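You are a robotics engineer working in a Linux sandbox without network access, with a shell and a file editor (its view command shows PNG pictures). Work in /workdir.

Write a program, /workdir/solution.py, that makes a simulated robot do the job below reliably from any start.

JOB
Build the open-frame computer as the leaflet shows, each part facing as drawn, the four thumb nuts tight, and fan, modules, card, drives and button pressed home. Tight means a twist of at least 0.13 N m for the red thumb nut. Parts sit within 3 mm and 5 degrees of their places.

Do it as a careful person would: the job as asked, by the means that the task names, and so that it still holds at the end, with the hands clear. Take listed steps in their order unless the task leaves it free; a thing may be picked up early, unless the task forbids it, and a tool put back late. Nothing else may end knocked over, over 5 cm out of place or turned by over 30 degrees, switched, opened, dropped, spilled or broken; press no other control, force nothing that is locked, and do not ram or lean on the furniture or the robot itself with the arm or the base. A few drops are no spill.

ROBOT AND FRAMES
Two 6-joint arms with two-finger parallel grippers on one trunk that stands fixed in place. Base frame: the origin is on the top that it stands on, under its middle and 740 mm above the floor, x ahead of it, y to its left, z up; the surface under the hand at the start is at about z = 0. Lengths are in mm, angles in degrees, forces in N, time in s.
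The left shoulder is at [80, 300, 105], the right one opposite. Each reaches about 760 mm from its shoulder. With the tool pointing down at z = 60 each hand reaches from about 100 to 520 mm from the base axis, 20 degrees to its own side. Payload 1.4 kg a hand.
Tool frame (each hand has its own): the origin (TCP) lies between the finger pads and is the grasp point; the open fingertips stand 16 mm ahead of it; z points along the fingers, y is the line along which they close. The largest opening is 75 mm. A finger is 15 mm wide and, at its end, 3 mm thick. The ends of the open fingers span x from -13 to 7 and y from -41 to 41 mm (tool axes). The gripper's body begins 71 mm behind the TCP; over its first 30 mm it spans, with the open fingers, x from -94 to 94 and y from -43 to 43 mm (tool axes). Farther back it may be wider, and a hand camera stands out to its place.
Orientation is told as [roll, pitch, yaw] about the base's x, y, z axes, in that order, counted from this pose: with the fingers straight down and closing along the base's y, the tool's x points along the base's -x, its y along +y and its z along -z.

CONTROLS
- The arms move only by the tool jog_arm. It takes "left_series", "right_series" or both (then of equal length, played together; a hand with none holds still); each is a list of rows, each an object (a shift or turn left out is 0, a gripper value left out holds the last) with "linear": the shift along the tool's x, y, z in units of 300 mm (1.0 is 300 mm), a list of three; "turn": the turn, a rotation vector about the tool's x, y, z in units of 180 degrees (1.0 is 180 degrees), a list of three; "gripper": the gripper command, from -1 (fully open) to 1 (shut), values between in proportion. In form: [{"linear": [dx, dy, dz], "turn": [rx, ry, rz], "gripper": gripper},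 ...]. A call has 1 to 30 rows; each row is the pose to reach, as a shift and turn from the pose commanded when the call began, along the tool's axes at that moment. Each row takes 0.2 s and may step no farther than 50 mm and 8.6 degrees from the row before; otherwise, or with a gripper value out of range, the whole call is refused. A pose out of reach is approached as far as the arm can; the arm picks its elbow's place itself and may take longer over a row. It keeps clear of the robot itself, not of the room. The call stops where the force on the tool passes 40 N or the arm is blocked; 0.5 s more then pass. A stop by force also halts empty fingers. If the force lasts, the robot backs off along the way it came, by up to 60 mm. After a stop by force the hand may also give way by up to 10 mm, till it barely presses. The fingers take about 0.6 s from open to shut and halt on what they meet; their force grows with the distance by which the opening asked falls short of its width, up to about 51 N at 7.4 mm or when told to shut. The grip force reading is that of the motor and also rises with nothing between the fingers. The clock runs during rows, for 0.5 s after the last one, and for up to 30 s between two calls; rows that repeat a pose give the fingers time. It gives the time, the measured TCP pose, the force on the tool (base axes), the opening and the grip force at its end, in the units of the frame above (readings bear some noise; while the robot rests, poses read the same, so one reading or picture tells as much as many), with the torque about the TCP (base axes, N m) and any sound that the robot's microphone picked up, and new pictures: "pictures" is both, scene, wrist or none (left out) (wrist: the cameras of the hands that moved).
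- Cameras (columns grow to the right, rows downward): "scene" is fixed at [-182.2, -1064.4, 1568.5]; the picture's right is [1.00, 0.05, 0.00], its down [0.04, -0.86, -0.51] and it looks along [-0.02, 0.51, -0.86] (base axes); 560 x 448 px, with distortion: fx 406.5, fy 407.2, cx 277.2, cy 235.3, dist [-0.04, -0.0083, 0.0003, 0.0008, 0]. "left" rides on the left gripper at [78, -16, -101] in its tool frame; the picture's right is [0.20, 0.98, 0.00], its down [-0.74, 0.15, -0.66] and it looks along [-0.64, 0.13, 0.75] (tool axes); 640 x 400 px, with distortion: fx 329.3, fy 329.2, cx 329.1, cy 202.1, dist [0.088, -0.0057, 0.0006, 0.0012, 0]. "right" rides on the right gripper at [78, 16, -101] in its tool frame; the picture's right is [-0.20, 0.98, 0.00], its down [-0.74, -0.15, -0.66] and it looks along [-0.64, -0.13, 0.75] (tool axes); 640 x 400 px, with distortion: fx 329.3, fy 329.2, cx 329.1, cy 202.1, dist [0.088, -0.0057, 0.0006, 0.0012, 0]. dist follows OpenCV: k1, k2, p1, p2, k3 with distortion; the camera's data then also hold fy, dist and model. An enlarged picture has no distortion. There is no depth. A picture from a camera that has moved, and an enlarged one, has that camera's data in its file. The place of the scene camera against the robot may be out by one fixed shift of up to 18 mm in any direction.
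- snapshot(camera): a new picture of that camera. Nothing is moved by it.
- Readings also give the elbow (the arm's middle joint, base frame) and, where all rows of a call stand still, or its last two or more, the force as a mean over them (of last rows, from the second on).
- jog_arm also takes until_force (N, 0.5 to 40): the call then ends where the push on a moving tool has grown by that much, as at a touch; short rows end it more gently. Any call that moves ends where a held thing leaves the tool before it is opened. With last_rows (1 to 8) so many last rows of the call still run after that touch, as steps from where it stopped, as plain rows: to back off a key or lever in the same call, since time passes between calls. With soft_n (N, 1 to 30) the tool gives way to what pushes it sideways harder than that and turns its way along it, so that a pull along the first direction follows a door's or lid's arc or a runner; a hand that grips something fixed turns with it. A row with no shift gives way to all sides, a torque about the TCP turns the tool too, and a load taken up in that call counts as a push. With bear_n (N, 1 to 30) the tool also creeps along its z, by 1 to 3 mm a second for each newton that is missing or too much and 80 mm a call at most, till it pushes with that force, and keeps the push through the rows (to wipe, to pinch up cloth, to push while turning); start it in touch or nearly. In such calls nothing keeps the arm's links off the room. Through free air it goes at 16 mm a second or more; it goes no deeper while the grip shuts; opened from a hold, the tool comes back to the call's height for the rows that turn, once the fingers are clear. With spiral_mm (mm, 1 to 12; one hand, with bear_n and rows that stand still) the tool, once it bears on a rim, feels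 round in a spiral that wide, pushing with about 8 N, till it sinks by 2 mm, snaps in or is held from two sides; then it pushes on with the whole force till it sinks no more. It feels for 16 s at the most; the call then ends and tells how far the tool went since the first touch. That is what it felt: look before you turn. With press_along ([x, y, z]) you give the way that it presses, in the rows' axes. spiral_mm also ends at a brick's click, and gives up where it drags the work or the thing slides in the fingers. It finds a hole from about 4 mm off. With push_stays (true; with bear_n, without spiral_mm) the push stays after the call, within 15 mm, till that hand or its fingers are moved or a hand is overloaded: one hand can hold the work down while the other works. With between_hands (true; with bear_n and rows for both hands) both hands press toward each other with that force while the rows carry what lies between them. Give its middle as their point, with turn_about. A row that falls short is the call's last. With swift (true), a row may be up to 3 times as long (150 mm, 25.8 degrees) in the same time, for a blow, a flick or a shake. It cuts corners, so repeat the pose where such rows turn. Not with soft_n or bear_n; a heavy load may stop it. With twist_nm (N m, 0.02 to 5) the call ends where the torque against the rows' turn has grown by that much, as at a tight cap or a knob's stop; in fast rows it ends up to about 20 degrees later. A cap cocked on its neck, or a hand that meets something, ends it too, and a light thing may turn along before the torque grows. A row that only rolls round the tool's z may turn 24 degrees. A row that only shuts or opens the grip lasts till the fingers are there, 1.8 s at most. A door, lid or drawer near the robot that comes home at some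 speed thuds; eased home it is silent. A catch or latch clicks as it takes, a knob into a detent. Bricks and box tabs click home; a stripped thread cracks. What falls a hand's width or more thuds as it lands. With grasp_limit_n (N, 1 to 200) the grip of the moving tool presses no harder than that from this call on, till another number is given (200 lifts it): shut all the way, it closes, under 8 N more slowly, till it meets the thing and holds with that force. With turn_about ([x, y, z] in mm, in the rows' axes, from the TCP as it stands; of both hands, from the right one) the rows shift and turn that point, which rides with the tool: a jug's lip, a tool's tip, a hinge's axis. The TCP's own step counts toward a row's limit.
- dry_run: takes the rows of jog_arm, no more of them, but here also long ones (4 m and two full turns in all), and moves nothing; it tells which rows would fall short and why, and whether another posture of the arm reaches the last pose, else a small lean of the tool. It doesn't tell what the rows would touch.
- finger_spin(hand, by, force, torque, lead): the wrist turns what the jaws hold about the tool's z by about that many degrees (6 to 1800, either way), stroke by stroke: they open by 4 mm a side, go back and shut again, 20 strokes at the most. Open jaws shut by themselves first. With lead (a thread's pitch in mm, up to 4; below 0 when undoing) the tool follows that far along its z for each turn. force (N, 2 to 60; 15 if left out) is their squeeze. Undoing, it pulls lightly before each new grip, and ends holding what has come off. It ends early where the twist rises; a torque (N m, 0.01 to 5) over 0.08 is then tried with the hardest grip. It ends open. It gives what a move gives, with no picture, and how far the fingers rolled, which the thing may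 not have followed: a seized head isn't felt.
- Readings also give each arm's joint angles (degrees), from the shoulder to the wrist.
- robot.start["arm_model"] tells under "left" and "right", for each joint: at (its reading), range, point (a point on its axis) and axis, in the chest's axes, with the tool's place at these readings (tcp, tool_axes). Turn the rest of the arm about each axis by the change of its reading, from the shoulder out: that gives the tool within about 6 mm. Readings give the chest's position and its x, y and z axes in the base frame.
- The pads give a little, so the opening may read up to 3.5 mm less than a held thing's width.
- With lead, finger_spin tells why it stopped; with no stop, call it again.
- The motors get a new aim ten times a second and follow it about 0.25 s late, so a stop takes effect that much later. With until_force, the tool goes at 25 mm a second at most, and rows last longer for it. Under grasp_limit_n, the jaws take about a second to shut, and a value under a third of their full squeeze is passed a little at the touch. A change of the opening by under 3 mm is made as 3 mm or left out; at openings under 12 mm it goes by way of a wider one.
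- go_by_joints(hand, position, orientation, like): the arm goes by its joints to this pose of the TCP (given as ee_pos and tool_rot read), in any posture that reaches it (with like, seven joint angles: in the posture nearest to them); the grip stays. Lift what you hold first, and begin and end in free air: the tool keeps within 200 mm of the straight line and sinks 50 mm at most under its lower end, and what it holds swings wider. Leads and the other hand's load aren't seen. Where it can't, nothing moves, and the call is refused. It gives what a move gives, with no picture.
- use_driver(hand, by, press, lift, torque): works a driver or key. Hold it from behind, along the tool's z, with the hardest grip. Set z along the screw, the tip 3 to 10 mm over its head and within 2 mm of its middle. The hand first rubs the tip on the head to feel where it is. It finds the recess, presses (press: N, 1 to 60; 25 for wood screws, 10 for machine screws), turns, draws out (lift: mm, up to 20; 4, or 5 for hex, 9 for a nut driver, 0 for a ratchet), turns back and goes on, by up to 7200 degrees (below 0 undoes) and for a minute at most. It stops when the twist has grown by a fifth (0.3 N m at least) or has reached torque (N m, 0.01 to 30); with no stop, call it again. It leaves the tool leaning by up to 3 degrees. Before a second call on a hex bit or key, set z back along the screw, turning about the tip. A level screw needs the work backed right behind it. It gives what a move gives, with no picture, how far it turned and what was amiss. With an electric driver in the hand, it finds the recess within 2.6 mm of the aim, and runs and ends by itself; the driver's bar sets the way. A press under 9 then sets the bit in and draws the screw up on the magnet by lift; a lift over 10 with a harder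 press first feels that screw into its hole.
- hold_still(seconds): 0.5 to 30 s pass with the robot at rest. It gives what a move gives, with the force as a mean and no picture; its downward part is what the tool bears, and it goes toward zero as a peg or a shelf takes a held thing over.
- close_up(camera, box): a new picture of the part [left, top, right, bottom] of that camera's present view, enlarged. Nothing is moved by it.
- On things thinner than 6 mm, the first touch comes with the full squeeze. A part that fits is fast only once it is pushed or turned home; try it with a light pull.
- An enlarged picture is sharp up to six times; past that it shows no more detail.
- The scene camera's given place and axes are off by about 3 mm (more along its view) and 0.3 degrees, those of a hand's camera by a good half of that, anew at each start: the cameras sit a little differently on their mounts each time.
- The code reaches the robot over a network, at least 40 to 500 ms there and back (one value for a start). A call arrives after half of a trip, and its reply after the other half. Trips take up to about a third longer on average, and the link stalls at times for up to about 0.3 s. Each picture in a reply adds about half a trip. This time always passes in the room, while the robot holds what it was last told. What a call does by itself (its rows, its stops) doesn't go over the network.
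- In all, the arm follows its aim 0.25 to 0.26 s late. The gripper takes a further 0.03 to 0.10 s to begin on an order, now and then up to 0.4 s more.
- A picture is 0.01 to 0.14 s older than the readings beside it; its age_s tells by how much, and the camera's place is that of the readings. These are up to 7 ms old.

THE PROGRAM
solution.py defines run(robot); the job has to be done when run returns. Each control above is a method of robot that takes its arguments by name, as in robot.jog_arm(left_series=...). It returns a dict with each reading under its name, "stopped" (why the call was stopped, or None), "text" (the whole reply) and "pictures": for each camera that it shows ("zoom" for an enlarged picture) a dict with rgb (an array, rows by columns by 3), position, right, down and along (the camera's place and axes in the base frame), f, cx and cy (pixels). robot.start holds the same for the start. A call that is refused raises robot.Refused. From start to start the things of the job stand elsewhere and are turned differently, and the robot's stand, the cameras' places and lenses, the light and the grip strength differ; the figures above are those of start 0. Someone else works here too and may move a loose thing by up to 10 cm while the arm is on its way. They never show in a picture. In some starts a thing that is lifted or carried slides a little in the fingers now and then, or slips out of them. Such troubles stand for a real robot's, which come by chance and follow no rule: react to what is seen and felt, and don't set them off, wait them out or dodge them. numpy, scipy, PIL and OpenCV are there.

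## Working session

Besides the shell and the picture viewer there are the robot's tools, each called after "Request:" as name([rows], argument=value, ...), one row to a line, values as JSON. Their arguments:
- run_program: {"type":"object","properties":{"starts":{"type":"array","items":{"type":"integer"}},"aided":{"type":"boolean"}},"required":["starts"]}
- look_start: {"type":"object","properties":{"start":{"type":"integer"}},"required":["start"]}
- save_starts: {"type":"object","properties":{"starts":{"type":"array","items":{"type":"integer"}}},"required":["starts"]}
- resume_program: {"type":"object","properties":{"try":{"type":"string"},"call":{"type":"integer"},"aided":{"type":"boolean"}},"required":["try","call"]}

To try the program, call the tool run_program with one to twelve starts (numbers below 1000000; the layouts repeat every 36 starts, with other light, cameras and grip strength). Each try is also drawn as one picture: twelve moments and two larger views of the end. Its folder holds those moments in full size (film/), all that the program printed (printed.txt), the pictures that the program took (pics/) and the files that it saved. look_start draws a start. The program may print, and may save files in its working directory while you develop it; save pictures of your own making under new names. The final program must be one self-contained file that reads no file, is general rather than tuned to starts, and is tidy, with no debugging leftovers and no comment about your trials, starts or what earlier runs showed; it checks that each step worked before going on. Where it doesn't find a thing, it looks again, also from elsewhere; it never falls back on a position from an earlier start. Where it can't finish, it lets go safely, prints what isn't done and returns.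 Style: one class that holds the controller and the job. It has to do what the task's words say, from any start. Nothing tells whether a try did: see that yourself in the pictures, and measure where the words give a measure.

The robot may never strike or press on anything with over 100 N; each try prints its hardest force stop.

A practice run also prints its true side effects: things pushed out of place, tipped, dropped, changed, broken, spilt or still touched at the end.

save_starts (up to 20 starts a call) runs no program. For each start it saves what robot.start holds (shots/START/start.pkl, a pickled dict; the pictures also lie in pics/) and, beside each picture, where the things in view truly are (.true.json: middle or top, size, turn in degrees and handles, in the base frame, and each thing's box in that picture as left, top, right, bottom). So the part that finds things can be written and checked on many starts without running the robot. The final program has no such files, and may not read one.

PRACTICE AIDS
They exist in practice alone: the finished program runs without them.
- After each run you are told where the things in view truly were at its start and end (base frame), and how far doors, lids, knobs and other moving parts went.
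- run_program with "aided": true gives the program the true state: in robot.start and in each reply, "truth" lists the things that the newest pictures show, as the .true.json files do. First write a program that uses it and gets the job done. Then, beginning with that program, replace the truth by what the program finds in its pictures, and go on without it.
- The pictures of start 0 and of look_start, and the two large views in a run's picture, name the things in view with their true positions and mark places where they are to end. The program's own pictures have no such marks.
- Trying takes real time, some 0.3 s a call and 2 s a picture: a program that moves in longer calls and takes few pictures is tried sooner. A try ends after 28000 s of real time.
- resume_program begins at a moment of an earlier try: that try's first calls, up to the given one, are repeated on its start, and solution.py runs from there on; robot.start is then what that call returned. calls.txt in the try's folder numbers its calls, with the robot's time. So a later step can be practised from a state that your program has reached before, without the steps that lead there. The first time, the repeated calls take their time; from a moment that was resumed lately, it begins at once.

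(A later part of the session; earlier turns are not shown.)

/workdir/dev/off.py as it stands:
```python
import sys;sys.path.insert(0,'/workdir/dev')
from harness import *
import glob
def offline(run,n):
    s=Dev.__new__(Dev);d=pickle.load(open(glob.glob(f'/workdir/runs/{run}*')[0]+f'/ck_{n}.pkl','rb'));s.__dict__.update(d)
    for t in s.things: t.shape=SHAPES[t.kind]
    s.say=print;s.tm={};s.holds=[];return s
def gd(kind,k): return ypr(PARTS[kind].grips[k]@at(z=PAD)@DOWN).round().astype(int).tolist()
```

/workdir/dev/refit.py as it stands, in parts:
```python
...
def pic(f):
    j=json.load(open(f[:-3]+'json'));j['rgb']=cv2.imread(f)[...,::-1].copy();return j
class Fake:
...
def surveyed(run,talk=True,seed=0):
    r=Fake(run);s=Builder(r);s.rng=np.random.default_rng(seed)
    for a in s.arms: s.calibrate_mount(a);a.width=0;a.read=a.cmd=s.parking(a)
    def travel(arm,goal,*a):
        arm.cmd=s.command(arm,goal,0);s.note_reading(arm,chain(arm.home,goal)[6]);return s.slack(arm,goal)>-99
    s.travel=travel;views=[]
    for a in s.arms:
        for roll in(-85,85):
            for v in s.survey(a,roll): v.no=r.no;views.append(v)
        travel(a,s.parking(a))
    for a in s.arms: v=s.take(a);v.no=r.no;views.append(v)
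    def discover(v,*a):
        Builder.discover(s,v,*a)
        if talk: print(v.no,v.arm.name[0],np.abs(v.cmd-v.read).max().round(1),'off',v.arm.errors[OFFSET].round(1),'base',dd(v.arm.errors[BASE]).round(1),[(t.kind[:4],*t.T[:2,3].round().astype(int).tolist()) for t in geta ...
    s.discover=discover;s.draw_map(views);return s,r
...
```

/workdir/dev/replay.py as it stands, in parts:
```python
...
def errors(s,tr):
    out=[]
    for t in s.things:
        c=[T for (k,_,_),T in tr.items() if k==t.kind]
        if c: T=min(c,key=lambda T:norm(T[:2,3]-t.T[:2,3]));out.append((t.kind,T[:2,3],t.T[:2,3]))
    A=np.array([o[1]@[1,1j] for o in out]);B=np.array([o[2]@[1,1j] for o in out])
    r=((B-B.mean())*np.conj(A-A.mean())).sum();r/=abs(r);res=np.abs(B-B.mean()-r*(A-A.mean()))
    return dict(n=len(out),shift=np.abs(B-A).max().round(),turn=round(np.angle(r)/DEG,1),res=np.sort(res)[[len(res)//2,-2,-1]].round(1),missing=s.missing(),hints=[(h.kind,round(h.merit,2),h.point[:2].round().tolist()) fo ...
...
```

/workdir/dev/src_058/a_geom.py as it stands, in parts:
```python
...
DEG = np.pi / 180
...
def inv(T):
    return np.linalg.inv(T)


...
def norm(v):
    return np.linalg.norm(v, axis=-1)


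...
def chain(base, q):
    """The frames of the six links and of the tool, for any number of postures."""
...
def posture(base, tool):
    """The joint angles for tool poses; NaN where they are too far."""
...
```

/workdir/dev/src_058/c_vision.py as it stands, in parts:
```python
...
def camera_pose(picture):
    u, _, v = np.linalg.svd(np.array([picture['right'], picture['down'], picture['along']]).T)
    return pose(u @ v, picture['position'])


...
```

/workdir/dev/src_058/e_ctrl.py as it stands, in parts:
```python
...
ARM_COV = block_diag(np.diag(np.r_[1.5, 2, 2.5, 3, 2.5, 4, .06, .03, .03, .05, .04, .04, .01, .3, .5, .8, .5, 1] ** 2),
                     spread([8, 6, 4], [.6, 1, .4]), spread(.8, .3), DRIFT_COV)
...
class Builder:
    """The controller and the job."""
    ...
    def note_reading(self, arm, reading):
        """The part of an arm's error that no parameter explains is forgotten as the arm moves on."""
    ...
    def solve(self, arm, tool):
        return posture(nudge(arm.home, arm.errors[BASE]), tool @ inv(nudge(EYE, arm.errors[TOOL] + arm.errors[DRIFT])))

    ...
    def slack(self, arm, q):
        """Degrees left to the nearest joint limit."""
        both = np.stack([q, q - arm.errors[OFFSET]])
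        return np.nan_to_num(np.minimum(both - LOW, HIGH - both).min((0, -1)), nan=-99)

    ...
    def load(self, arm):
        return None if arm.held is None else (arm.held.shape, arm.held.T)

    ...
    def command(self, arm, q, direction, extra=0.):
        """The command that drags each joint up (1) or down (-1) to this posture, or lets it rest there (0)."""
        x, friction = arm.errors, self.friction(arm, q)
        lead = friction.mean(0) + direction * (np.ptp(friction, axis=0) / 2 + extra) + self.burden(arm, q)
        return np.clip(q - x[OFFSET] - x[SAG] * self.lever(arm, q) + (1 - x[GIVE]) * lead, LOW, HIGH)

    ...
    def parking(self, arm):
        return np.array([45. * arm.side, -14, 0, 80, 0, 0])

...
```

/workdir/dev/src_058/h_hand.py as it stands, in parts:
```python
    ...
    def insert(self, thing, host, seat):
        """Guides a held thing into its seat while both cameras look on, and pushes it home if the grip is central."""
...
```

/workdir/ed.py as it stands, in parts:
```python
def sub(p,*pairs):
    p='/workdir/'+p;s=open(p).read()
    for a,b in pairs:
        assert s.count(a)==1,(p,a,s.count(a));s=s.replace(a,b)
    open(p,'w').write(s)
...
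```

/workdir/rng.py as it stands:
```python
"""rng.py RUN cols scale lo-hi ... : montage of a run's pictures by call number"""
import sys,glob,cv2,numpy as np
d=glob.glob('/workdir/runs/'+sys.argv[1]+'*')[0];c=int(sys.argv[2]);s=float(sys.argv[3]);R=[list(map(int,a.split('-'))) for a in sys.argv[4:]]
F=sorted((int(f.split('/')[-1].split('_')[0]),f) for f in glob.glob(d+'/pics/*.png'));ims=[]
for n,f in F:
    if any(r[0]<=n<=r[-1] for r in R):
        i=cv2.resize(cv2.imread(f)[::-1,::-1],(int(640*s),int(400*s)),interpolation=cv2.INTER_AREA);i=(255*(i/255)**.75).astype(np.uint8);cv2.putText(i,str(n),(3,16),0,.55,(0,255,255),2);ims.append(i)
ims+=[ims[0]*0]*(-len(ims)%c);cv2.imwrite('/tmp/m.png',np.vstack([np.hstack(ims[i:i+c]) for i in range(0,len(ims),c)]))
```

View /tmp/m.png

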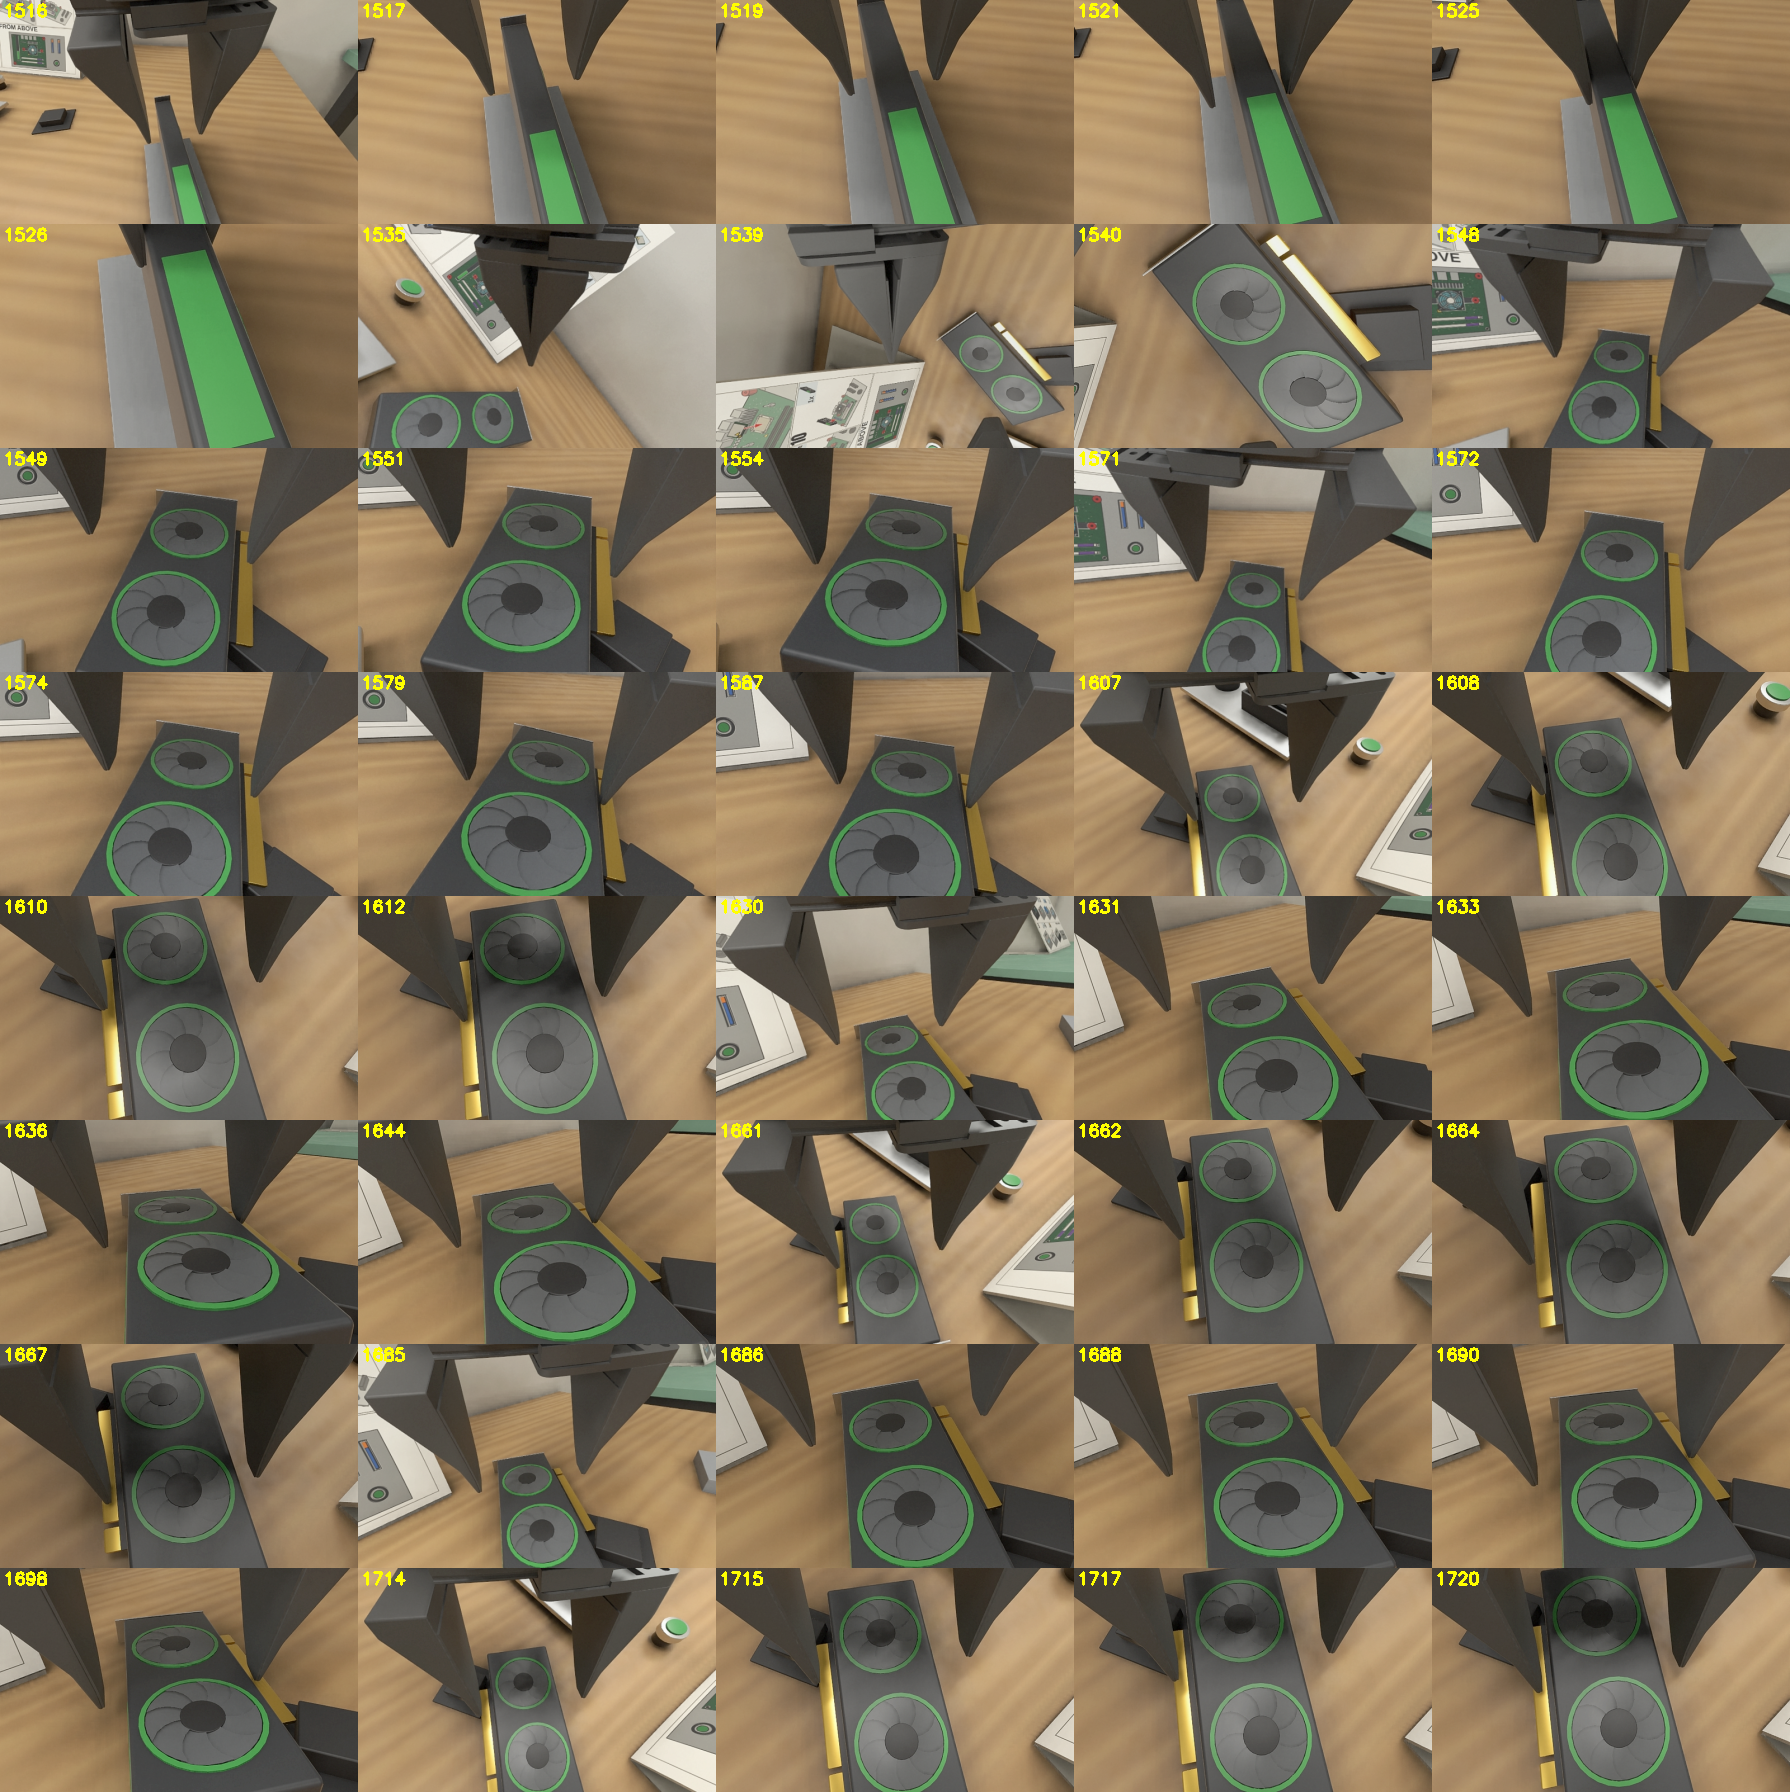

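```bash
cd /workdir; python - <<'EOF'
from ed import *
sub('dev/refit.py',
("""        arm.cmd=s.command(arm,goal,0);s.note_reading(arm,chain(arm.home,goal)[6]);return s.slack(arm,goal)>-99
""","""        p=pic(r.files[0]);q=core.posture(arm.home,core.camera_pose(p)@inv(arm.told_mount))
        if not np.abs(q-goal).max()<5: return False
        arm.cmd=s.command(arm,goal,0);s.note_reading(arm,chain(arm.home,goal)[6]);return True
"""),
("        travel(a,s.parking(a))\n","        a.cmd=s.command(a,s.parking(a),0)\n"))
EOF
time python dev/refit.py 059_start168 0; grep -n -A16 "^def card" src/b_shapes.py; grep -n -B2 -A14 "^LYING" src/*.py
```

```text
22 l 0.2 off [-0.   0.2  0.4  0.1  0.7  0.4] base [ 0.3  0.  -0.2 -0.   0.1 -0. ] [('boar', 306, 453)]
27 l 0.3 off [-0.  -0.1  0.6  0.3  1.2  1.6] base [ 0.6  0.2 -0.3  0.1 -0.6 -0. ] [('boar', 302, 447)]
32 l 0.5 off [ 0.1 -0.   0.7  0.2  1.6  1.2] base [ 1.5  0.2 -0.4  0.1 -0.9  0. ] [('fram', 295, 160), ('boar', 302, 450)]
36 l 0.3 off [-0.5  0.   0.5  0.1  1.3  1.4] base [ 2.  -2.9  0.1  0.  -0.6 -0. ] [('fram', 292, 154)]
41 l 0.6 off [-0.6 -0.   0.5  0.1  1.4  1.4] base [ 2.4 -2.7  0.1 -0.  -0.6 -0. ] [('fram', 293, 154)]
46 l 0.3 off [-0.6 -0.   0.4  0.2  1.4  1.4] base [ 3.2 -2.3 -0.  -0.1 -0.6 -0.1] [('fram', 294, 154)]
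50 l 0.2 off [-0.6 -0.   0.4  0.2  1.4  1.4] base [ 3.2 -2.3 -0.  -0.1 -0.6 -0.1] []
58 l 0.3 off [-0.6 -0.   0.4  0.2  1.4  1.4] base [ 3.2 -2.3 -0.  -0.1 -0.6 -0.1] []
63 l 0.4 off [-0.6  0.   0.3  0.2  1.4  1.3] base [ 2.2 -2.6  0.1 -0.1 -0.6 -0.1] [('fram', 292, 154), ('boar', 306, 444)]
67 l 0.5 off [-0.4  0.1  0.3  0.3  1.4  1.3] base [ 1.9 -2.1 -0.1 -0.1 -0.6 -0. ] [('fram', 293, 156), ('boar', 305, 445)]
72 l 0.5 off [-0.4  0.1  0.2  0.3  1.4  1.3] base [ 2.3 -2.4 -0.1 -0.1 -0.6 -0. ] [('boar', 305, 445)]
77 l 0.4 off [-0.4  0.   0.3  0.2  1.4  1.3] base [ 1.9 -2.9  0.2 -0.1 -0.5 -0. ] [('boar', 304, 445)]
81 l 0.4 off [-0.4  0.   0.3  0.2  1.4  1.3] base [ 1.9 -2.9  0.2 -0.1 -0.5 -0. ] []
86 l 0.3 off [-0.4  0.   0.3  0.2  1.4  1.3] base [ 1.9 -2.9  0.2 -0.1 -0.5 -0. ] []
91 l 0.4 off [-0.4  0.   0.3  0.2  1.4  1.3] base [ 1.9 -2.9  0.2 -0.1 -0.5 -0. ] []
101 r 0.1 off [0. 0. 0. 0. 0. 0.] base [0. 0. 0. 0. 0. 0.] []
105 r 0.6 off [0. 0. 0. 0. 0. 0.] base [0. 0. 0. 0. 0. 0.] []
110 r 0.4 off [0. 0. 0. 0. 0. 0.] base [0. 0. 0. 0. 0. 0.] []
114 r 0.5 off [ 0.4 -0.6 -1.2  0.7 -1.4 -0.2] base [ 0.1  2.   1.  -0.2 -0.1  0. ] [('fram', 293, 155)]
119 r 0.7 off [ 0.4 -0.6 -1.2  0.7 -1.4 -0.2] base [ 0.1  2.   1.  -0.2 -0.1  0. ] []
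123 r 0.4 off [-0.1 -0.7 -0.1  0.1 -0.4 -0.2] base [ 0.5  0.4 -0.1 -0.6 -0.6  0. ] [('fram', 293, 155), ('boar', 305, 444)]
128 r 0.6 off [-0.4  0.5 -0.8 -0.1 -0.1 -0.6] base [-0.8 -2.1  0.3 -0.4 -0.9 -0. ] [('boar', 306, 445)]
135 r 0.4 off [-0.1  1.1 -0.8 -0.2 -0.6 -0.3] base [-1.5 -2.7  0.3 -0.1 -1.1  0. ] [('boar', 307, 445)]
140 r 0.3 off [-0.1  1.  -0.6 -0.3 -0.6 -0.3] base [-1.1 -2.1  0.  -0.  -1.2  0. ] [('fram', 295, 155)]
144 r 0.5 off [-0.1  1.  -0.6 -0.3 -0.6 -0.3] base [-1.1 -2.1  0.  -0.  -1.2  0. ] []
149 r 0.4 off [-0.1  1.  -0.6 -0.3 -0.6 -0.3] base [-1.1 -2.1  0.  -0.  -1.2  0. ] []
153 r 0.8 off [-0.1  1.  -0.6 -0.3 -0.6 -0.3] base [-1.1 -2.1  0.  -0.  -1.2  0. ] []
158 r 0.4 off [-0.1  1.  -0.6 -0.3 -0.6 -0.3] base [-1.1 -2.1  0.  -0.  -1.2  0. ] []
162 r 0.3 off [-0.1  1.  -0.6 -0.3 -0.6 -0.3] base [-1.1 -2.1  0.  -0.  -1.2  0. ] []
166 r 0.3 off [-0.1  1.  -0.6 -0.3 -0.6 -0.3] base [-1.1 -2.1  0.  -0.  -1.2  0. ] []
172 l 0.2 off [-0.5  0.1  0.3  0.2  1.5  1.3] base [ 4.4 -2.5  0.3 -0.1 -0.5 -0. ] []
173 r 0.3 off [-0.1  1.  -0.6 -0.3 -0.6 -0.3] base [-1.1 -2.1  0.  -0.  -1.2  0. ] []
22 l 0.2 off [-0.4  0.1  0.3  0.2  1.5  1.3] base [ 4.4 -2.6  0.3 -0.1 -0.5 -0. ] [('fan', 170, 610)]
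27 l 0.3 off [-0.5  0.   0.3  0.2  1.4  1.3] base [ 5.  -1.5  0.2 -0.1 -0.5 -0. ] [('driv', 424, 634), ('driv', 434, 672), ('fan', 172, 611)]
32 l 0.5 off [-0.5  0.   0.3  0.2  1.4  1.2] base [ 4.4 -1.9  0.4 -0.1 -0.5 -0. ] [('driv', 424, 634), ('driv', 433, 673)]
36 l 0.3 off [-0.5  0.   0.3  0.2  1.4  1.2] base [ 4.4 -1.9  0.4 -0.1 -0.5 -0. ] [('modu', 487, 448), ('modu', 448, 440)]
41 l 0.6 off [-0.5  0.   0.3  0.2  1.4  1.2] base [ 4.4 -1.9  0.4 -0.1 -0.5 -0. ] [('nut', 437, 103), ('nut', 481, -17), ('spac', 97, 5), ('spac', 140, -101), ('spac', 262, -50)]
46 l 0.3 off [-0.5  0.   0.3  0.2  1.4  1.3] base [ 4.5 -2.   0.3 -0.1 -0.5 -0. ] [('card', 310, -339), ('sink', 319, -215), ('chip', 420, -70), ('butt', 456, -311), ('nut', 481, -16), ('spac', 98, 5), ('spac', 352, -72)]
50 l 0.2 off [-0.5  0.1  0.2  0.2  1.4  1.3] base [ 4.7 -2.   0.1 -0.1 -0.5 -0. ] [('nut', 256, -172), ('nut', 193, -172), ('spac', 98, 5), ('spac', 140, -100)]
58 l 0.3 off [-0.5  0.   0.2  0.3  1.4  1.2] base [ 4.7 -2.2 -0.2 -0.  -0.5 -0. ] [('card', 309, -339), ('butt', 456, -310), ('nut', 193, -172), ('nut', 255, -172), ('nut', 256, -172), ('spac', 140, -100), ('spac', 98, 5)]
63 l 0.4 off [-0.6  0.   0.1  0.3  1.5  1.3] base [ 3.9 -1.9 -0.5 -0.1 -0.5 -0. ] [('sink', 317, -215), ('chip', 419, -71), ('nut', 254, -172), ('nut', 480, -17), ('spac', 261, -49), ('spac', 351, -72)]
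67 l 0.5 off [-0.6  0.1  0.1  0.3  1.5  1.3] base [ 4.  -1.8 -0.5 -0.  -0.6 -0. ] [('nut', 480, -17), ('nut', 437, 102)]
72 l 0.5 off [-0.6  0.1  0.   0.4  1.5  1.3] base [ 4.2 -1.8 -0.8 -0.1 -0.6 -0. ] [('modu', 489, 448), ('modu', 449, 440), ('fan', 171, 611)]
77 l 0.4 off [-0.6  0.1  0.1  0.4  1.5  1.3] base [ 3.8 -2.2 -0.6 -0.1 -0.6 -0. ] [('driv', 423, 633), ('driv', 433, 673), ('modu', 488, 448), ('modu', 448, 440), ('fan', 171, 611)]
81 l 0.4 off [-0.6  0.1  0.1  0.4  1.5  1.3] base [ 3.9 -2.2 -0.5 -0.1 -0.6 -0. ] [('driv', 424, 633), ('driv', 434, 673)]
86 l 0.3 off [-0.6  0.   0.1  0.3  1.4  1.3] base [ 3.9 -2.3 -0.3 -0.1 -0.6 -0. ] [('fan', 171, 611)]
91 l 0.4 off [-0.6  0.   0.1  0.3  1.4  1.3] base [ 3.9 -2.3 -0.3 -0.1 -0.6 -0. ] []
101 r 0.1 off [-0.1  1.  -0.5 -0.4 -0.6 -0.2] base [-2.7 -1.9 -0.1  0.  -1.2  0. ] []
105 r 0.6 off [ 0.1  1.  -0.5 -0.3 -0.8 -0. ] base [-1.3 -1.7 -0.3  0.1 -1.1  0. ] [('card', 309, -340), ('butt', 455, -309)]
110 r 0.4 off [ 0.2  1.1 -0.6 -0.2 -0.8  0. ] base [-1.1 -1.7 -0.8  0.2 -1.1  0. ] [('card', 308, -340), ('sink', 318, -215), ('butt', 454, -309)]
114 r 0.5 off [ 0.2  1.1 -0.7 -0.1 -0.8 -0. ] base [ 0.3 -2.3 -0.9  0.2 -1.1  0. ] [('card', 310, -341), ('sink', 319, -216), ('butt', 456, -309)]
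119 r 0.7 off [ 0.3  1.  -0.7 -0.1 -0.8 -0. ] base [ 0.6 -2.2 -1.1  0.2 -1.1  0. ] [('sink', 319, -215), ('nut', 193, -173), ('nut', 482, -17), ('nut', 256, -173)]
123 r 0.4 off [ 0.3  1.  -0.5 -0.2 -0.8 -0. ] base [ 0.  -2.1 -0.8  0.2 -1.1  0. ] [('driv', 421, 634), ('driv', 431, 673), ('modu', 486, 449), ('modu', 447, 440), ('nut', 437, 103), ('nut', 192, -173), ('spac', 351, -72), ('spac', 140, -101), ('spac', 261, -49)]
128 r 0.6 off [ 0.3  1.  -0.5 -0.3 -0.7 -0.1] base [-0.2 -2.1 -0.8  0.2 -1.1  0. ] [('spac', 140, -101), ('spac', 97, 5)]
135 r 0.4 off [ 0.3  1.  -0.6 -0.3 -0.7 -0. ] base [-0.4 -2.4 -0.7  0.2 -1.1  0. ] [('modu', 485, 449), ('modu', 446, 441), ('sink', 318, -215), ('nut', 192, -173), ('nut', 255, -173), ('spac', 139, -101), ('spac', 97, 5)]
140 r 0.3 off [ 0.3  1.  -0.5 -0.3 -0.7 -0. ] base [-0.5 -2.4 -0.7  0.2 -1.1  0. ] [('card', 309, -340), ('sink', 318, -215), ('nut', 192, -173), ('nut', 255, -173), ('nut', 436, 103), ('nut', 480, -17), ('spac', 139, -101), ('spac', 261, -49)]
144 r 0.5 off [ 0.3  0.9 -0.4 -0.3 -0.7 -0.1] base [ 0.  -2.  -0.7  0.2 -1.1  0. ] [('card', 309, -339), ('sink', 318, -215), ('chip', 419, -70), ('nut', 192, -172), ('nut', 255, -172), ('nut', 480, -16), ('spac', 351, -72)]
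149 r 0.4 off [ 0.4  0.8 -0.4 -0.3 -0.7 -0. ] base [ 0.4 -2.  -0.9  0.1 -1.   0. ] [('card', 309, -339), ('sink', 318, -215), ('butt', 455, -308)]
153 r 0.8 off [ 0.4  0.8 -0.4 -0.3 -0.8 -0. ] base [ 0.5 -2.  -0.7  0.1 -1.   0. ] [('card', 309, -339)]
158 r 0.4 off [ 0.4  0.8 -0.4 -0.3 -0.8 -0. ] base [ 0.5 -2.  -0.7  0.1 -1.   0. ] []
162 r 0.3 off [ 0.4  0.8 -0.4 -0.3 -0.8 -0. ] base [ 0.5 -2.  -0.7  0.1 -1.   0. ] []
166 r 0.3 off [ 0.4  0.8 -0.4 -0.3 -0.8 -0. ] base [ 0.5 -2.  -0.7  0.1 -1.   0. ] []
172 l 0.2 off [-0.3  0.1 -0.3  0.7  1.4  1.3] base [ 3.4 -3.  -1.9 -0.  -0.5 -0. ] [('driv', 422, 634), ('driv', 431, 673), ('modu', 486, 449), ('modu', 447, 441), ('fan', 169, 611)]
173 r 0.3 off [ 0.3  0.8 -0.4 -0.3 -0.8 -0. ] base [ 0.7 -1.9 -0.7  0.1 -1.   0. ] []
board [306. 445.  22.] 1.2
frame [294. 155.  16.] 1.2
fan [169. 611.  -0.] 1.2
drive [422. 634.   4.] 1.2
drive [431. 673.   4.] 1.2
module [486. 449.   4.] 1.2
module [447. 441.   4.] 1.2
nut [437. 103.  -0.] 1.2
nut [481. -17.  -0.] 1.2
spacer [98.  5.  0.] 1.2
spacer [ 140. -101.    0.] 1.2
spacer [262. -49.  -0.] 1.2
card [ 310. -339.    4.] 1.2
sink [ 319. -215.    0.] 1.2
chip [420. -71.  14.] 1.2
button [ 456. -308.    0.] 1.2
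spacer [352. -72.   0.] 1.2
nut [ 256. -172.   -0.] 1.2
nut [ 193. -173.   -0.] 1.2
leaflet [614. 109.   0.] 0.0
169:def card_solids():
170-    solids = [rounded(1.4, box(0, -3.75, 17.8, 142.5, 11.4, 70.5, 'black')), box(0, .5, 1.6, 85, 0, 11.4, 'yellow', 0),
171-              box(0, -44.2, 12.3, 48.3, 70.5, 70.5 + INK, 'green', 2), box(0, 68.1, 17.8, 1.3, 11.6, 76, 'steel', .5)]
172-    face = at(8.9, yaw=90, roll=90)
173-    for y in (-40, 22.5):
174-        solids += [disc(y, 39.4, 25.25, 0, INK, 'green', 1, face), disc(y, 39.4, 22.6, 0, 2 * INK, 'black', 1, face)]
175-    return solids
176-
177-
178-SHAPES = dict(
179-    frame=shape(frame_solids(), 1.5),
180-    board=shape(board_solids(), 1.5),
181-    spacer=shape([disc(0, 0, 6.5, 0, 16, 'white'), disc(0, 0, 2.5, 16, 16 + INK, 'grey')]),
182-    nut=shape([disc(0, 0, 8.8, 6.1, 20, 'red'), disc(0, 0, 6.1, 0, 6.1, 'red'), disc(0, 0, 2.3, 20, 20 + INK, 'hole')]),
183-    button=shape([disc(0, 0, 10.05, 0, 13.1, 'black'), disc(0, 0, 13.5, 13.1, 21.2, 'steel'),
184-                  disc(0, 0, 9.5, 21.2, 23.2, 'green')]),
185-    chip=shape([prism(cut_square(18.85, 5.05), 0, 1.5, 'pcb'), prism(cut_square(15.95, 7.9), 1.5, 4.3, 'steel'),
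src/b_shapes.py-203-    leaflet=shape([box(0, -3, 420, 6, 0, 297, 'white', 1, at(0, -96, 0, roll=-27))], 3),
src/b_shapes.py-204-)
src/b_shapes.py:205:LYING = dict(spacer=[at(-8, 0, 6.5, pitch=90)], nut=[at(-13, 0, 8.8, pitch=90)], button=[at(-17, 0, 13.5, pitch=90)],
src/b_shapes.py-206-             module=[at(0, 17.15 * side, 3.3, roll=90 * side) for side in (1, -1)],
src/b_shapes.py-207-             card=[at(0, -35.25 * side, 8.9, 90, 90 * side) for side in (1, -1)],
src/b_shapes.py-208-             drive=[at(-50 * side, 0, 3.4, pitch=90 * side) for side in (1, -1)],
src/b_shapes.py-209-             sink=[at(-18, 0, 28, 90, roll=90)], fan=[at(-7.5, 0, 28, 90, roll=90)])
src/b_shapes.py-210-UPTURNED = dict(nut=at(z=20, roll=180), button=at(z=23.2, roll=180), chip=at(0, 0, 4.3, 90, roll=180),
src/b_shapes.py-211-                fan=at(z=15, roll=180), sink=at(z=34.5, roll=180))
src/b_shapes.py-212-
real	1m34.589s
user	1m32.308s
sys	0m2.437s
```

```bash
cd /workdir; cat > /tmp/aim.py <<'EOF'
import sys,glob,json,numpy as np
d=glob.glob('/workdir/runs/'+sys.argv[1]+'*')[0];last=''
for f in sorted(glob.glob(d+'/pics/*.json'),key=lambda f:int(f.split('/')[-1].split('_')[0])):
    n=int(f.split('/')[-1].split('_')[0])
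    if 'zoom' not in f: last=f.split('_')[-1][0];continue
    if not int(sys.argv[2])<=n<=int(sys.argv[3]): continue
    j=json.load(open(f));r=np.array(j['right'])*(320-j['cx'])/j['f']+np.array(j['down'])*(200-j['cy'])/j['f']+j['along'];p=np.array(j['position'])
    print(n,last,'cam',p.round(),'hits z=8',(p+r*(8-p[2])/r[2]).round()[:2],'dist',round(float(np.linalg.norm(r*(8-p[2])/r[2]))),'f',round(j['f']))
EOF
python /tmp/aim.py 059_start168 180 380;  python rng.py 059_start168 5 .56 180-274
```

```text
181 l cam [   9. -131.  166.] hits z=8 [ 77. -93.] dist 177 f 1554
182 l cam [   9. -131.  166.] hits z=8 [ 78. -93.] dist 177 f 752
195 l cam [ 70. -43. 224.] hits z=8 [ 134. -102.] dist 233 f 1585
203 l cam [215. -80. 157.] hits z=8 [130. -99.] dist 173 f 1539
205 l cam [215. -80. 140.] hits z=8 [ 130. -100.] dist 159 f 1810
207 l cam [216. -80. 120.] hits z=8 [ 131. -100.] dist 142 f 1626
210 l cam [216. -79. 154.] hits z=8 [ 107. -104.] dist 184 f 1629
221 r cam [191. 380. 184.] hits z=8 [219. 267.] dist 210 f 1155
222 r cam [343.   5. 137.] hits z=8 [171. 494.] dist 534 f 1987
225 r cam [191. 380. 171.] hits z=8 [219. 271.] dist 198 f 1723
226 r cam [343.   5. 137.] hits z=8 [183. 454.] dist 494 f 1987
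231 r cam [194. 381. 171.] hits z=8 [219. 270.] dist 198 f 1723
232 r cam [343.   5. 137.] hits z=8 [184. 454.] dist 494 f 1988
237 r cam [194. 381. 170.] hits z=8 [219. 270.] dist 198 f 1718
238 r cam [343.   5. 138.] hits z=8 [183. 453.] dist 493 f 1988
244 r cam [193. 381. 170.] hits z=8 [219. 271.] dist 198 f 1718
245 r cam [343.   5. 138.] hits z=8 [183. 454.] dist 493 f 1987
251 r cam [199. 379. 159.] hits z=8 [215. 276.] dist 184 f 1664
252 r cam [343.   5. 138.] hits z=8 [195. 419.] dist 458 f 1991
257 r cam [191. 380. 136.] hits z=8 [216. 281.] dist 164 f 1564
258 r cam [343.   5. 138.] hits z=8 [210. 377.] dist 415 f 1993
261 r cam [192. 380. 176.] hits z=8 [215. 285.] dist 195 f 1409
262 r cam [343.   5. 138.] hits z=8 [210. 377.] dist 415 f 1996
273 l cam [193. -39. 150.] hits z=8 [291. -77.] dist 177 f 1561
274 l cam [193. -40. 150.] hits z=8 [292. -78.] dist 177 f 756
286 l cam [ 213. -140.  175.] hits z=8 [299. -70.] dist 200 f 1189
291 l cam [236.   5. 197.] hits z=8 [293. -88.] dist 218 f 1501
301 r cam [ 366. -169.  262.] hits z=8 [349. -65.] dist 275 f 1810
311 l cam [195. -31. 149.] hits z=8 [291. -77.] dist 176 f 1558
312 l cam [195. -31. 149.] hits z=8 [292. -77.] dist 177 f 754
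325 r cam [ 218. -120.  162.] hits z=8 [316. -51.] dist 196 f 1368
331 l cam [289.  18. 210.] hits z=8 [257. -55.] dist 218 f 1386
346 l cam [271.  48. 196.] hits z=8 [289. -81.] dist 228 f 1560
352 l cam [375.  24. 199.] hits z=8 [284. -82.] dist 237 f 1480
363 r cam [ 239. -121.  219.] hits z=8 [348. -74.] dist 243 f 1654
375 l cam [238.  12. 147.] hits z=8 [289. -78.] dist 173 f 1498
376 l cam [238.  12. 147.] hits z=8 [290. -79.] dist 174 f 728
```

View /tmp/m.png

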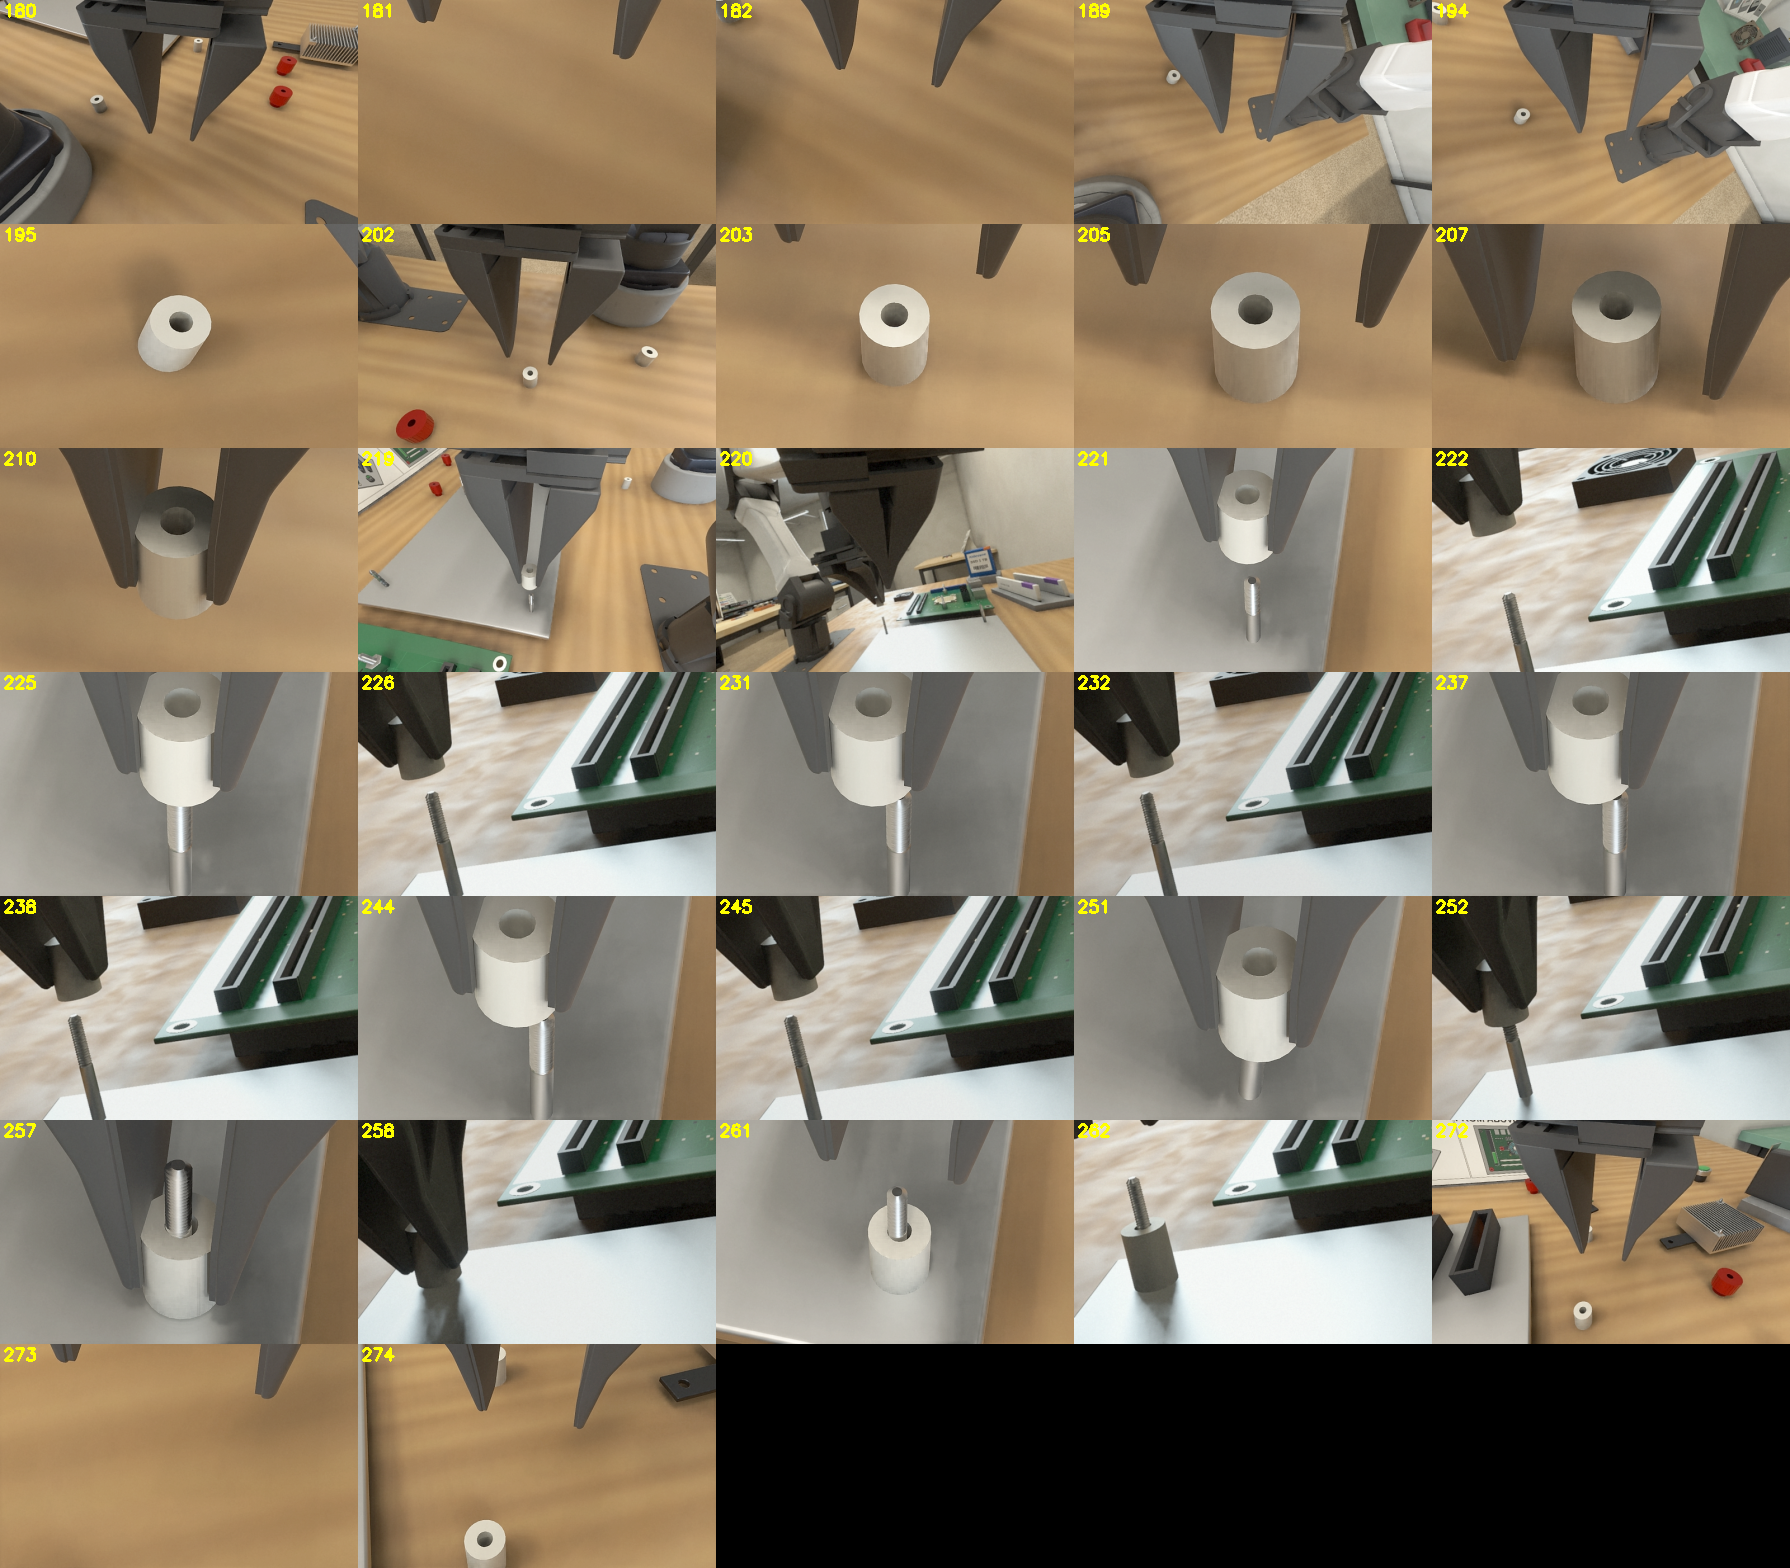

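```bash
cd /workdir; cat > /tmp/seeds.py <<'EOF'
import sys,warnings;sys.path.insert(0,'/workdir/dev');warnings.simplefilter('ignore')
import refit;from refit import *
class Stop(Exception): pass
orig=Builder.discover
for seed in map(int,sys.argv[1:]):
    log=[]
    def disc(s,v,pats,*a):
        if pats[0].kind not in core.HOSTS: raise Stop(s)
        orig(s,v,pats,*a)
        m=[round(float(a.errors[:30]@np.linalg.solve(core.ARM_COV[:30,:30],a.errors[:30]-np.r_[[0]*6,-.38,-.07,-.06,-.13,-.15,-.16,[0]*18])),1) for a in s.arms]
        if getattr(v,'matched',0): log.append((v.no,m,[(t.kind[0],*t.T[:2,3].round().astype(int).tolist(),round(np.arctan2(t.T[1,0],t.T[0,0])/DEG)) for t in v.matched]))
    Builder.discover=disc;t=time.time()
    try: surveyed('059_start168',False,seed)
    except Stop as e: s=e.args[0]
    print(seed,round(time.time()-t),log if max(log[-1][1])>25 else log[-1],flush=True)
EOF
export OMP_NUM_THREADS=1 OPENBLAS_NUM_THREADS=1; (timeout 125 python /tmp/seeds.py 1 2 3 4 5 6 7 8 > /tmp/s1.txt 2>&1 &) ; timeout 125 python /tmp/seeds.py 11 12 13 14 15 16 17 18 > /tmp/s2.txt 2>&1; sleep 1; cat /tmp/s1.txt /tmp/s2.txt
```

```text
1 42 (140, [-0.8, 4.2], [('f', 296, 160, -89)])
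2 43 (140, [-0.7, 3.3], [('f', 294, 160, -89)])
3 36 (140, [-0.4, 4.2], [('f', 294, 159, -89)])
11 39 (119, [-0.7, 15.3], [('f', 326, 222, 108)])
12 40 (140, [-0.5, 3.2], [('f', 293, 158, -89)])
13 40 (140, [-0.7, 4.8], [('f', 292, 161, -89)])
```

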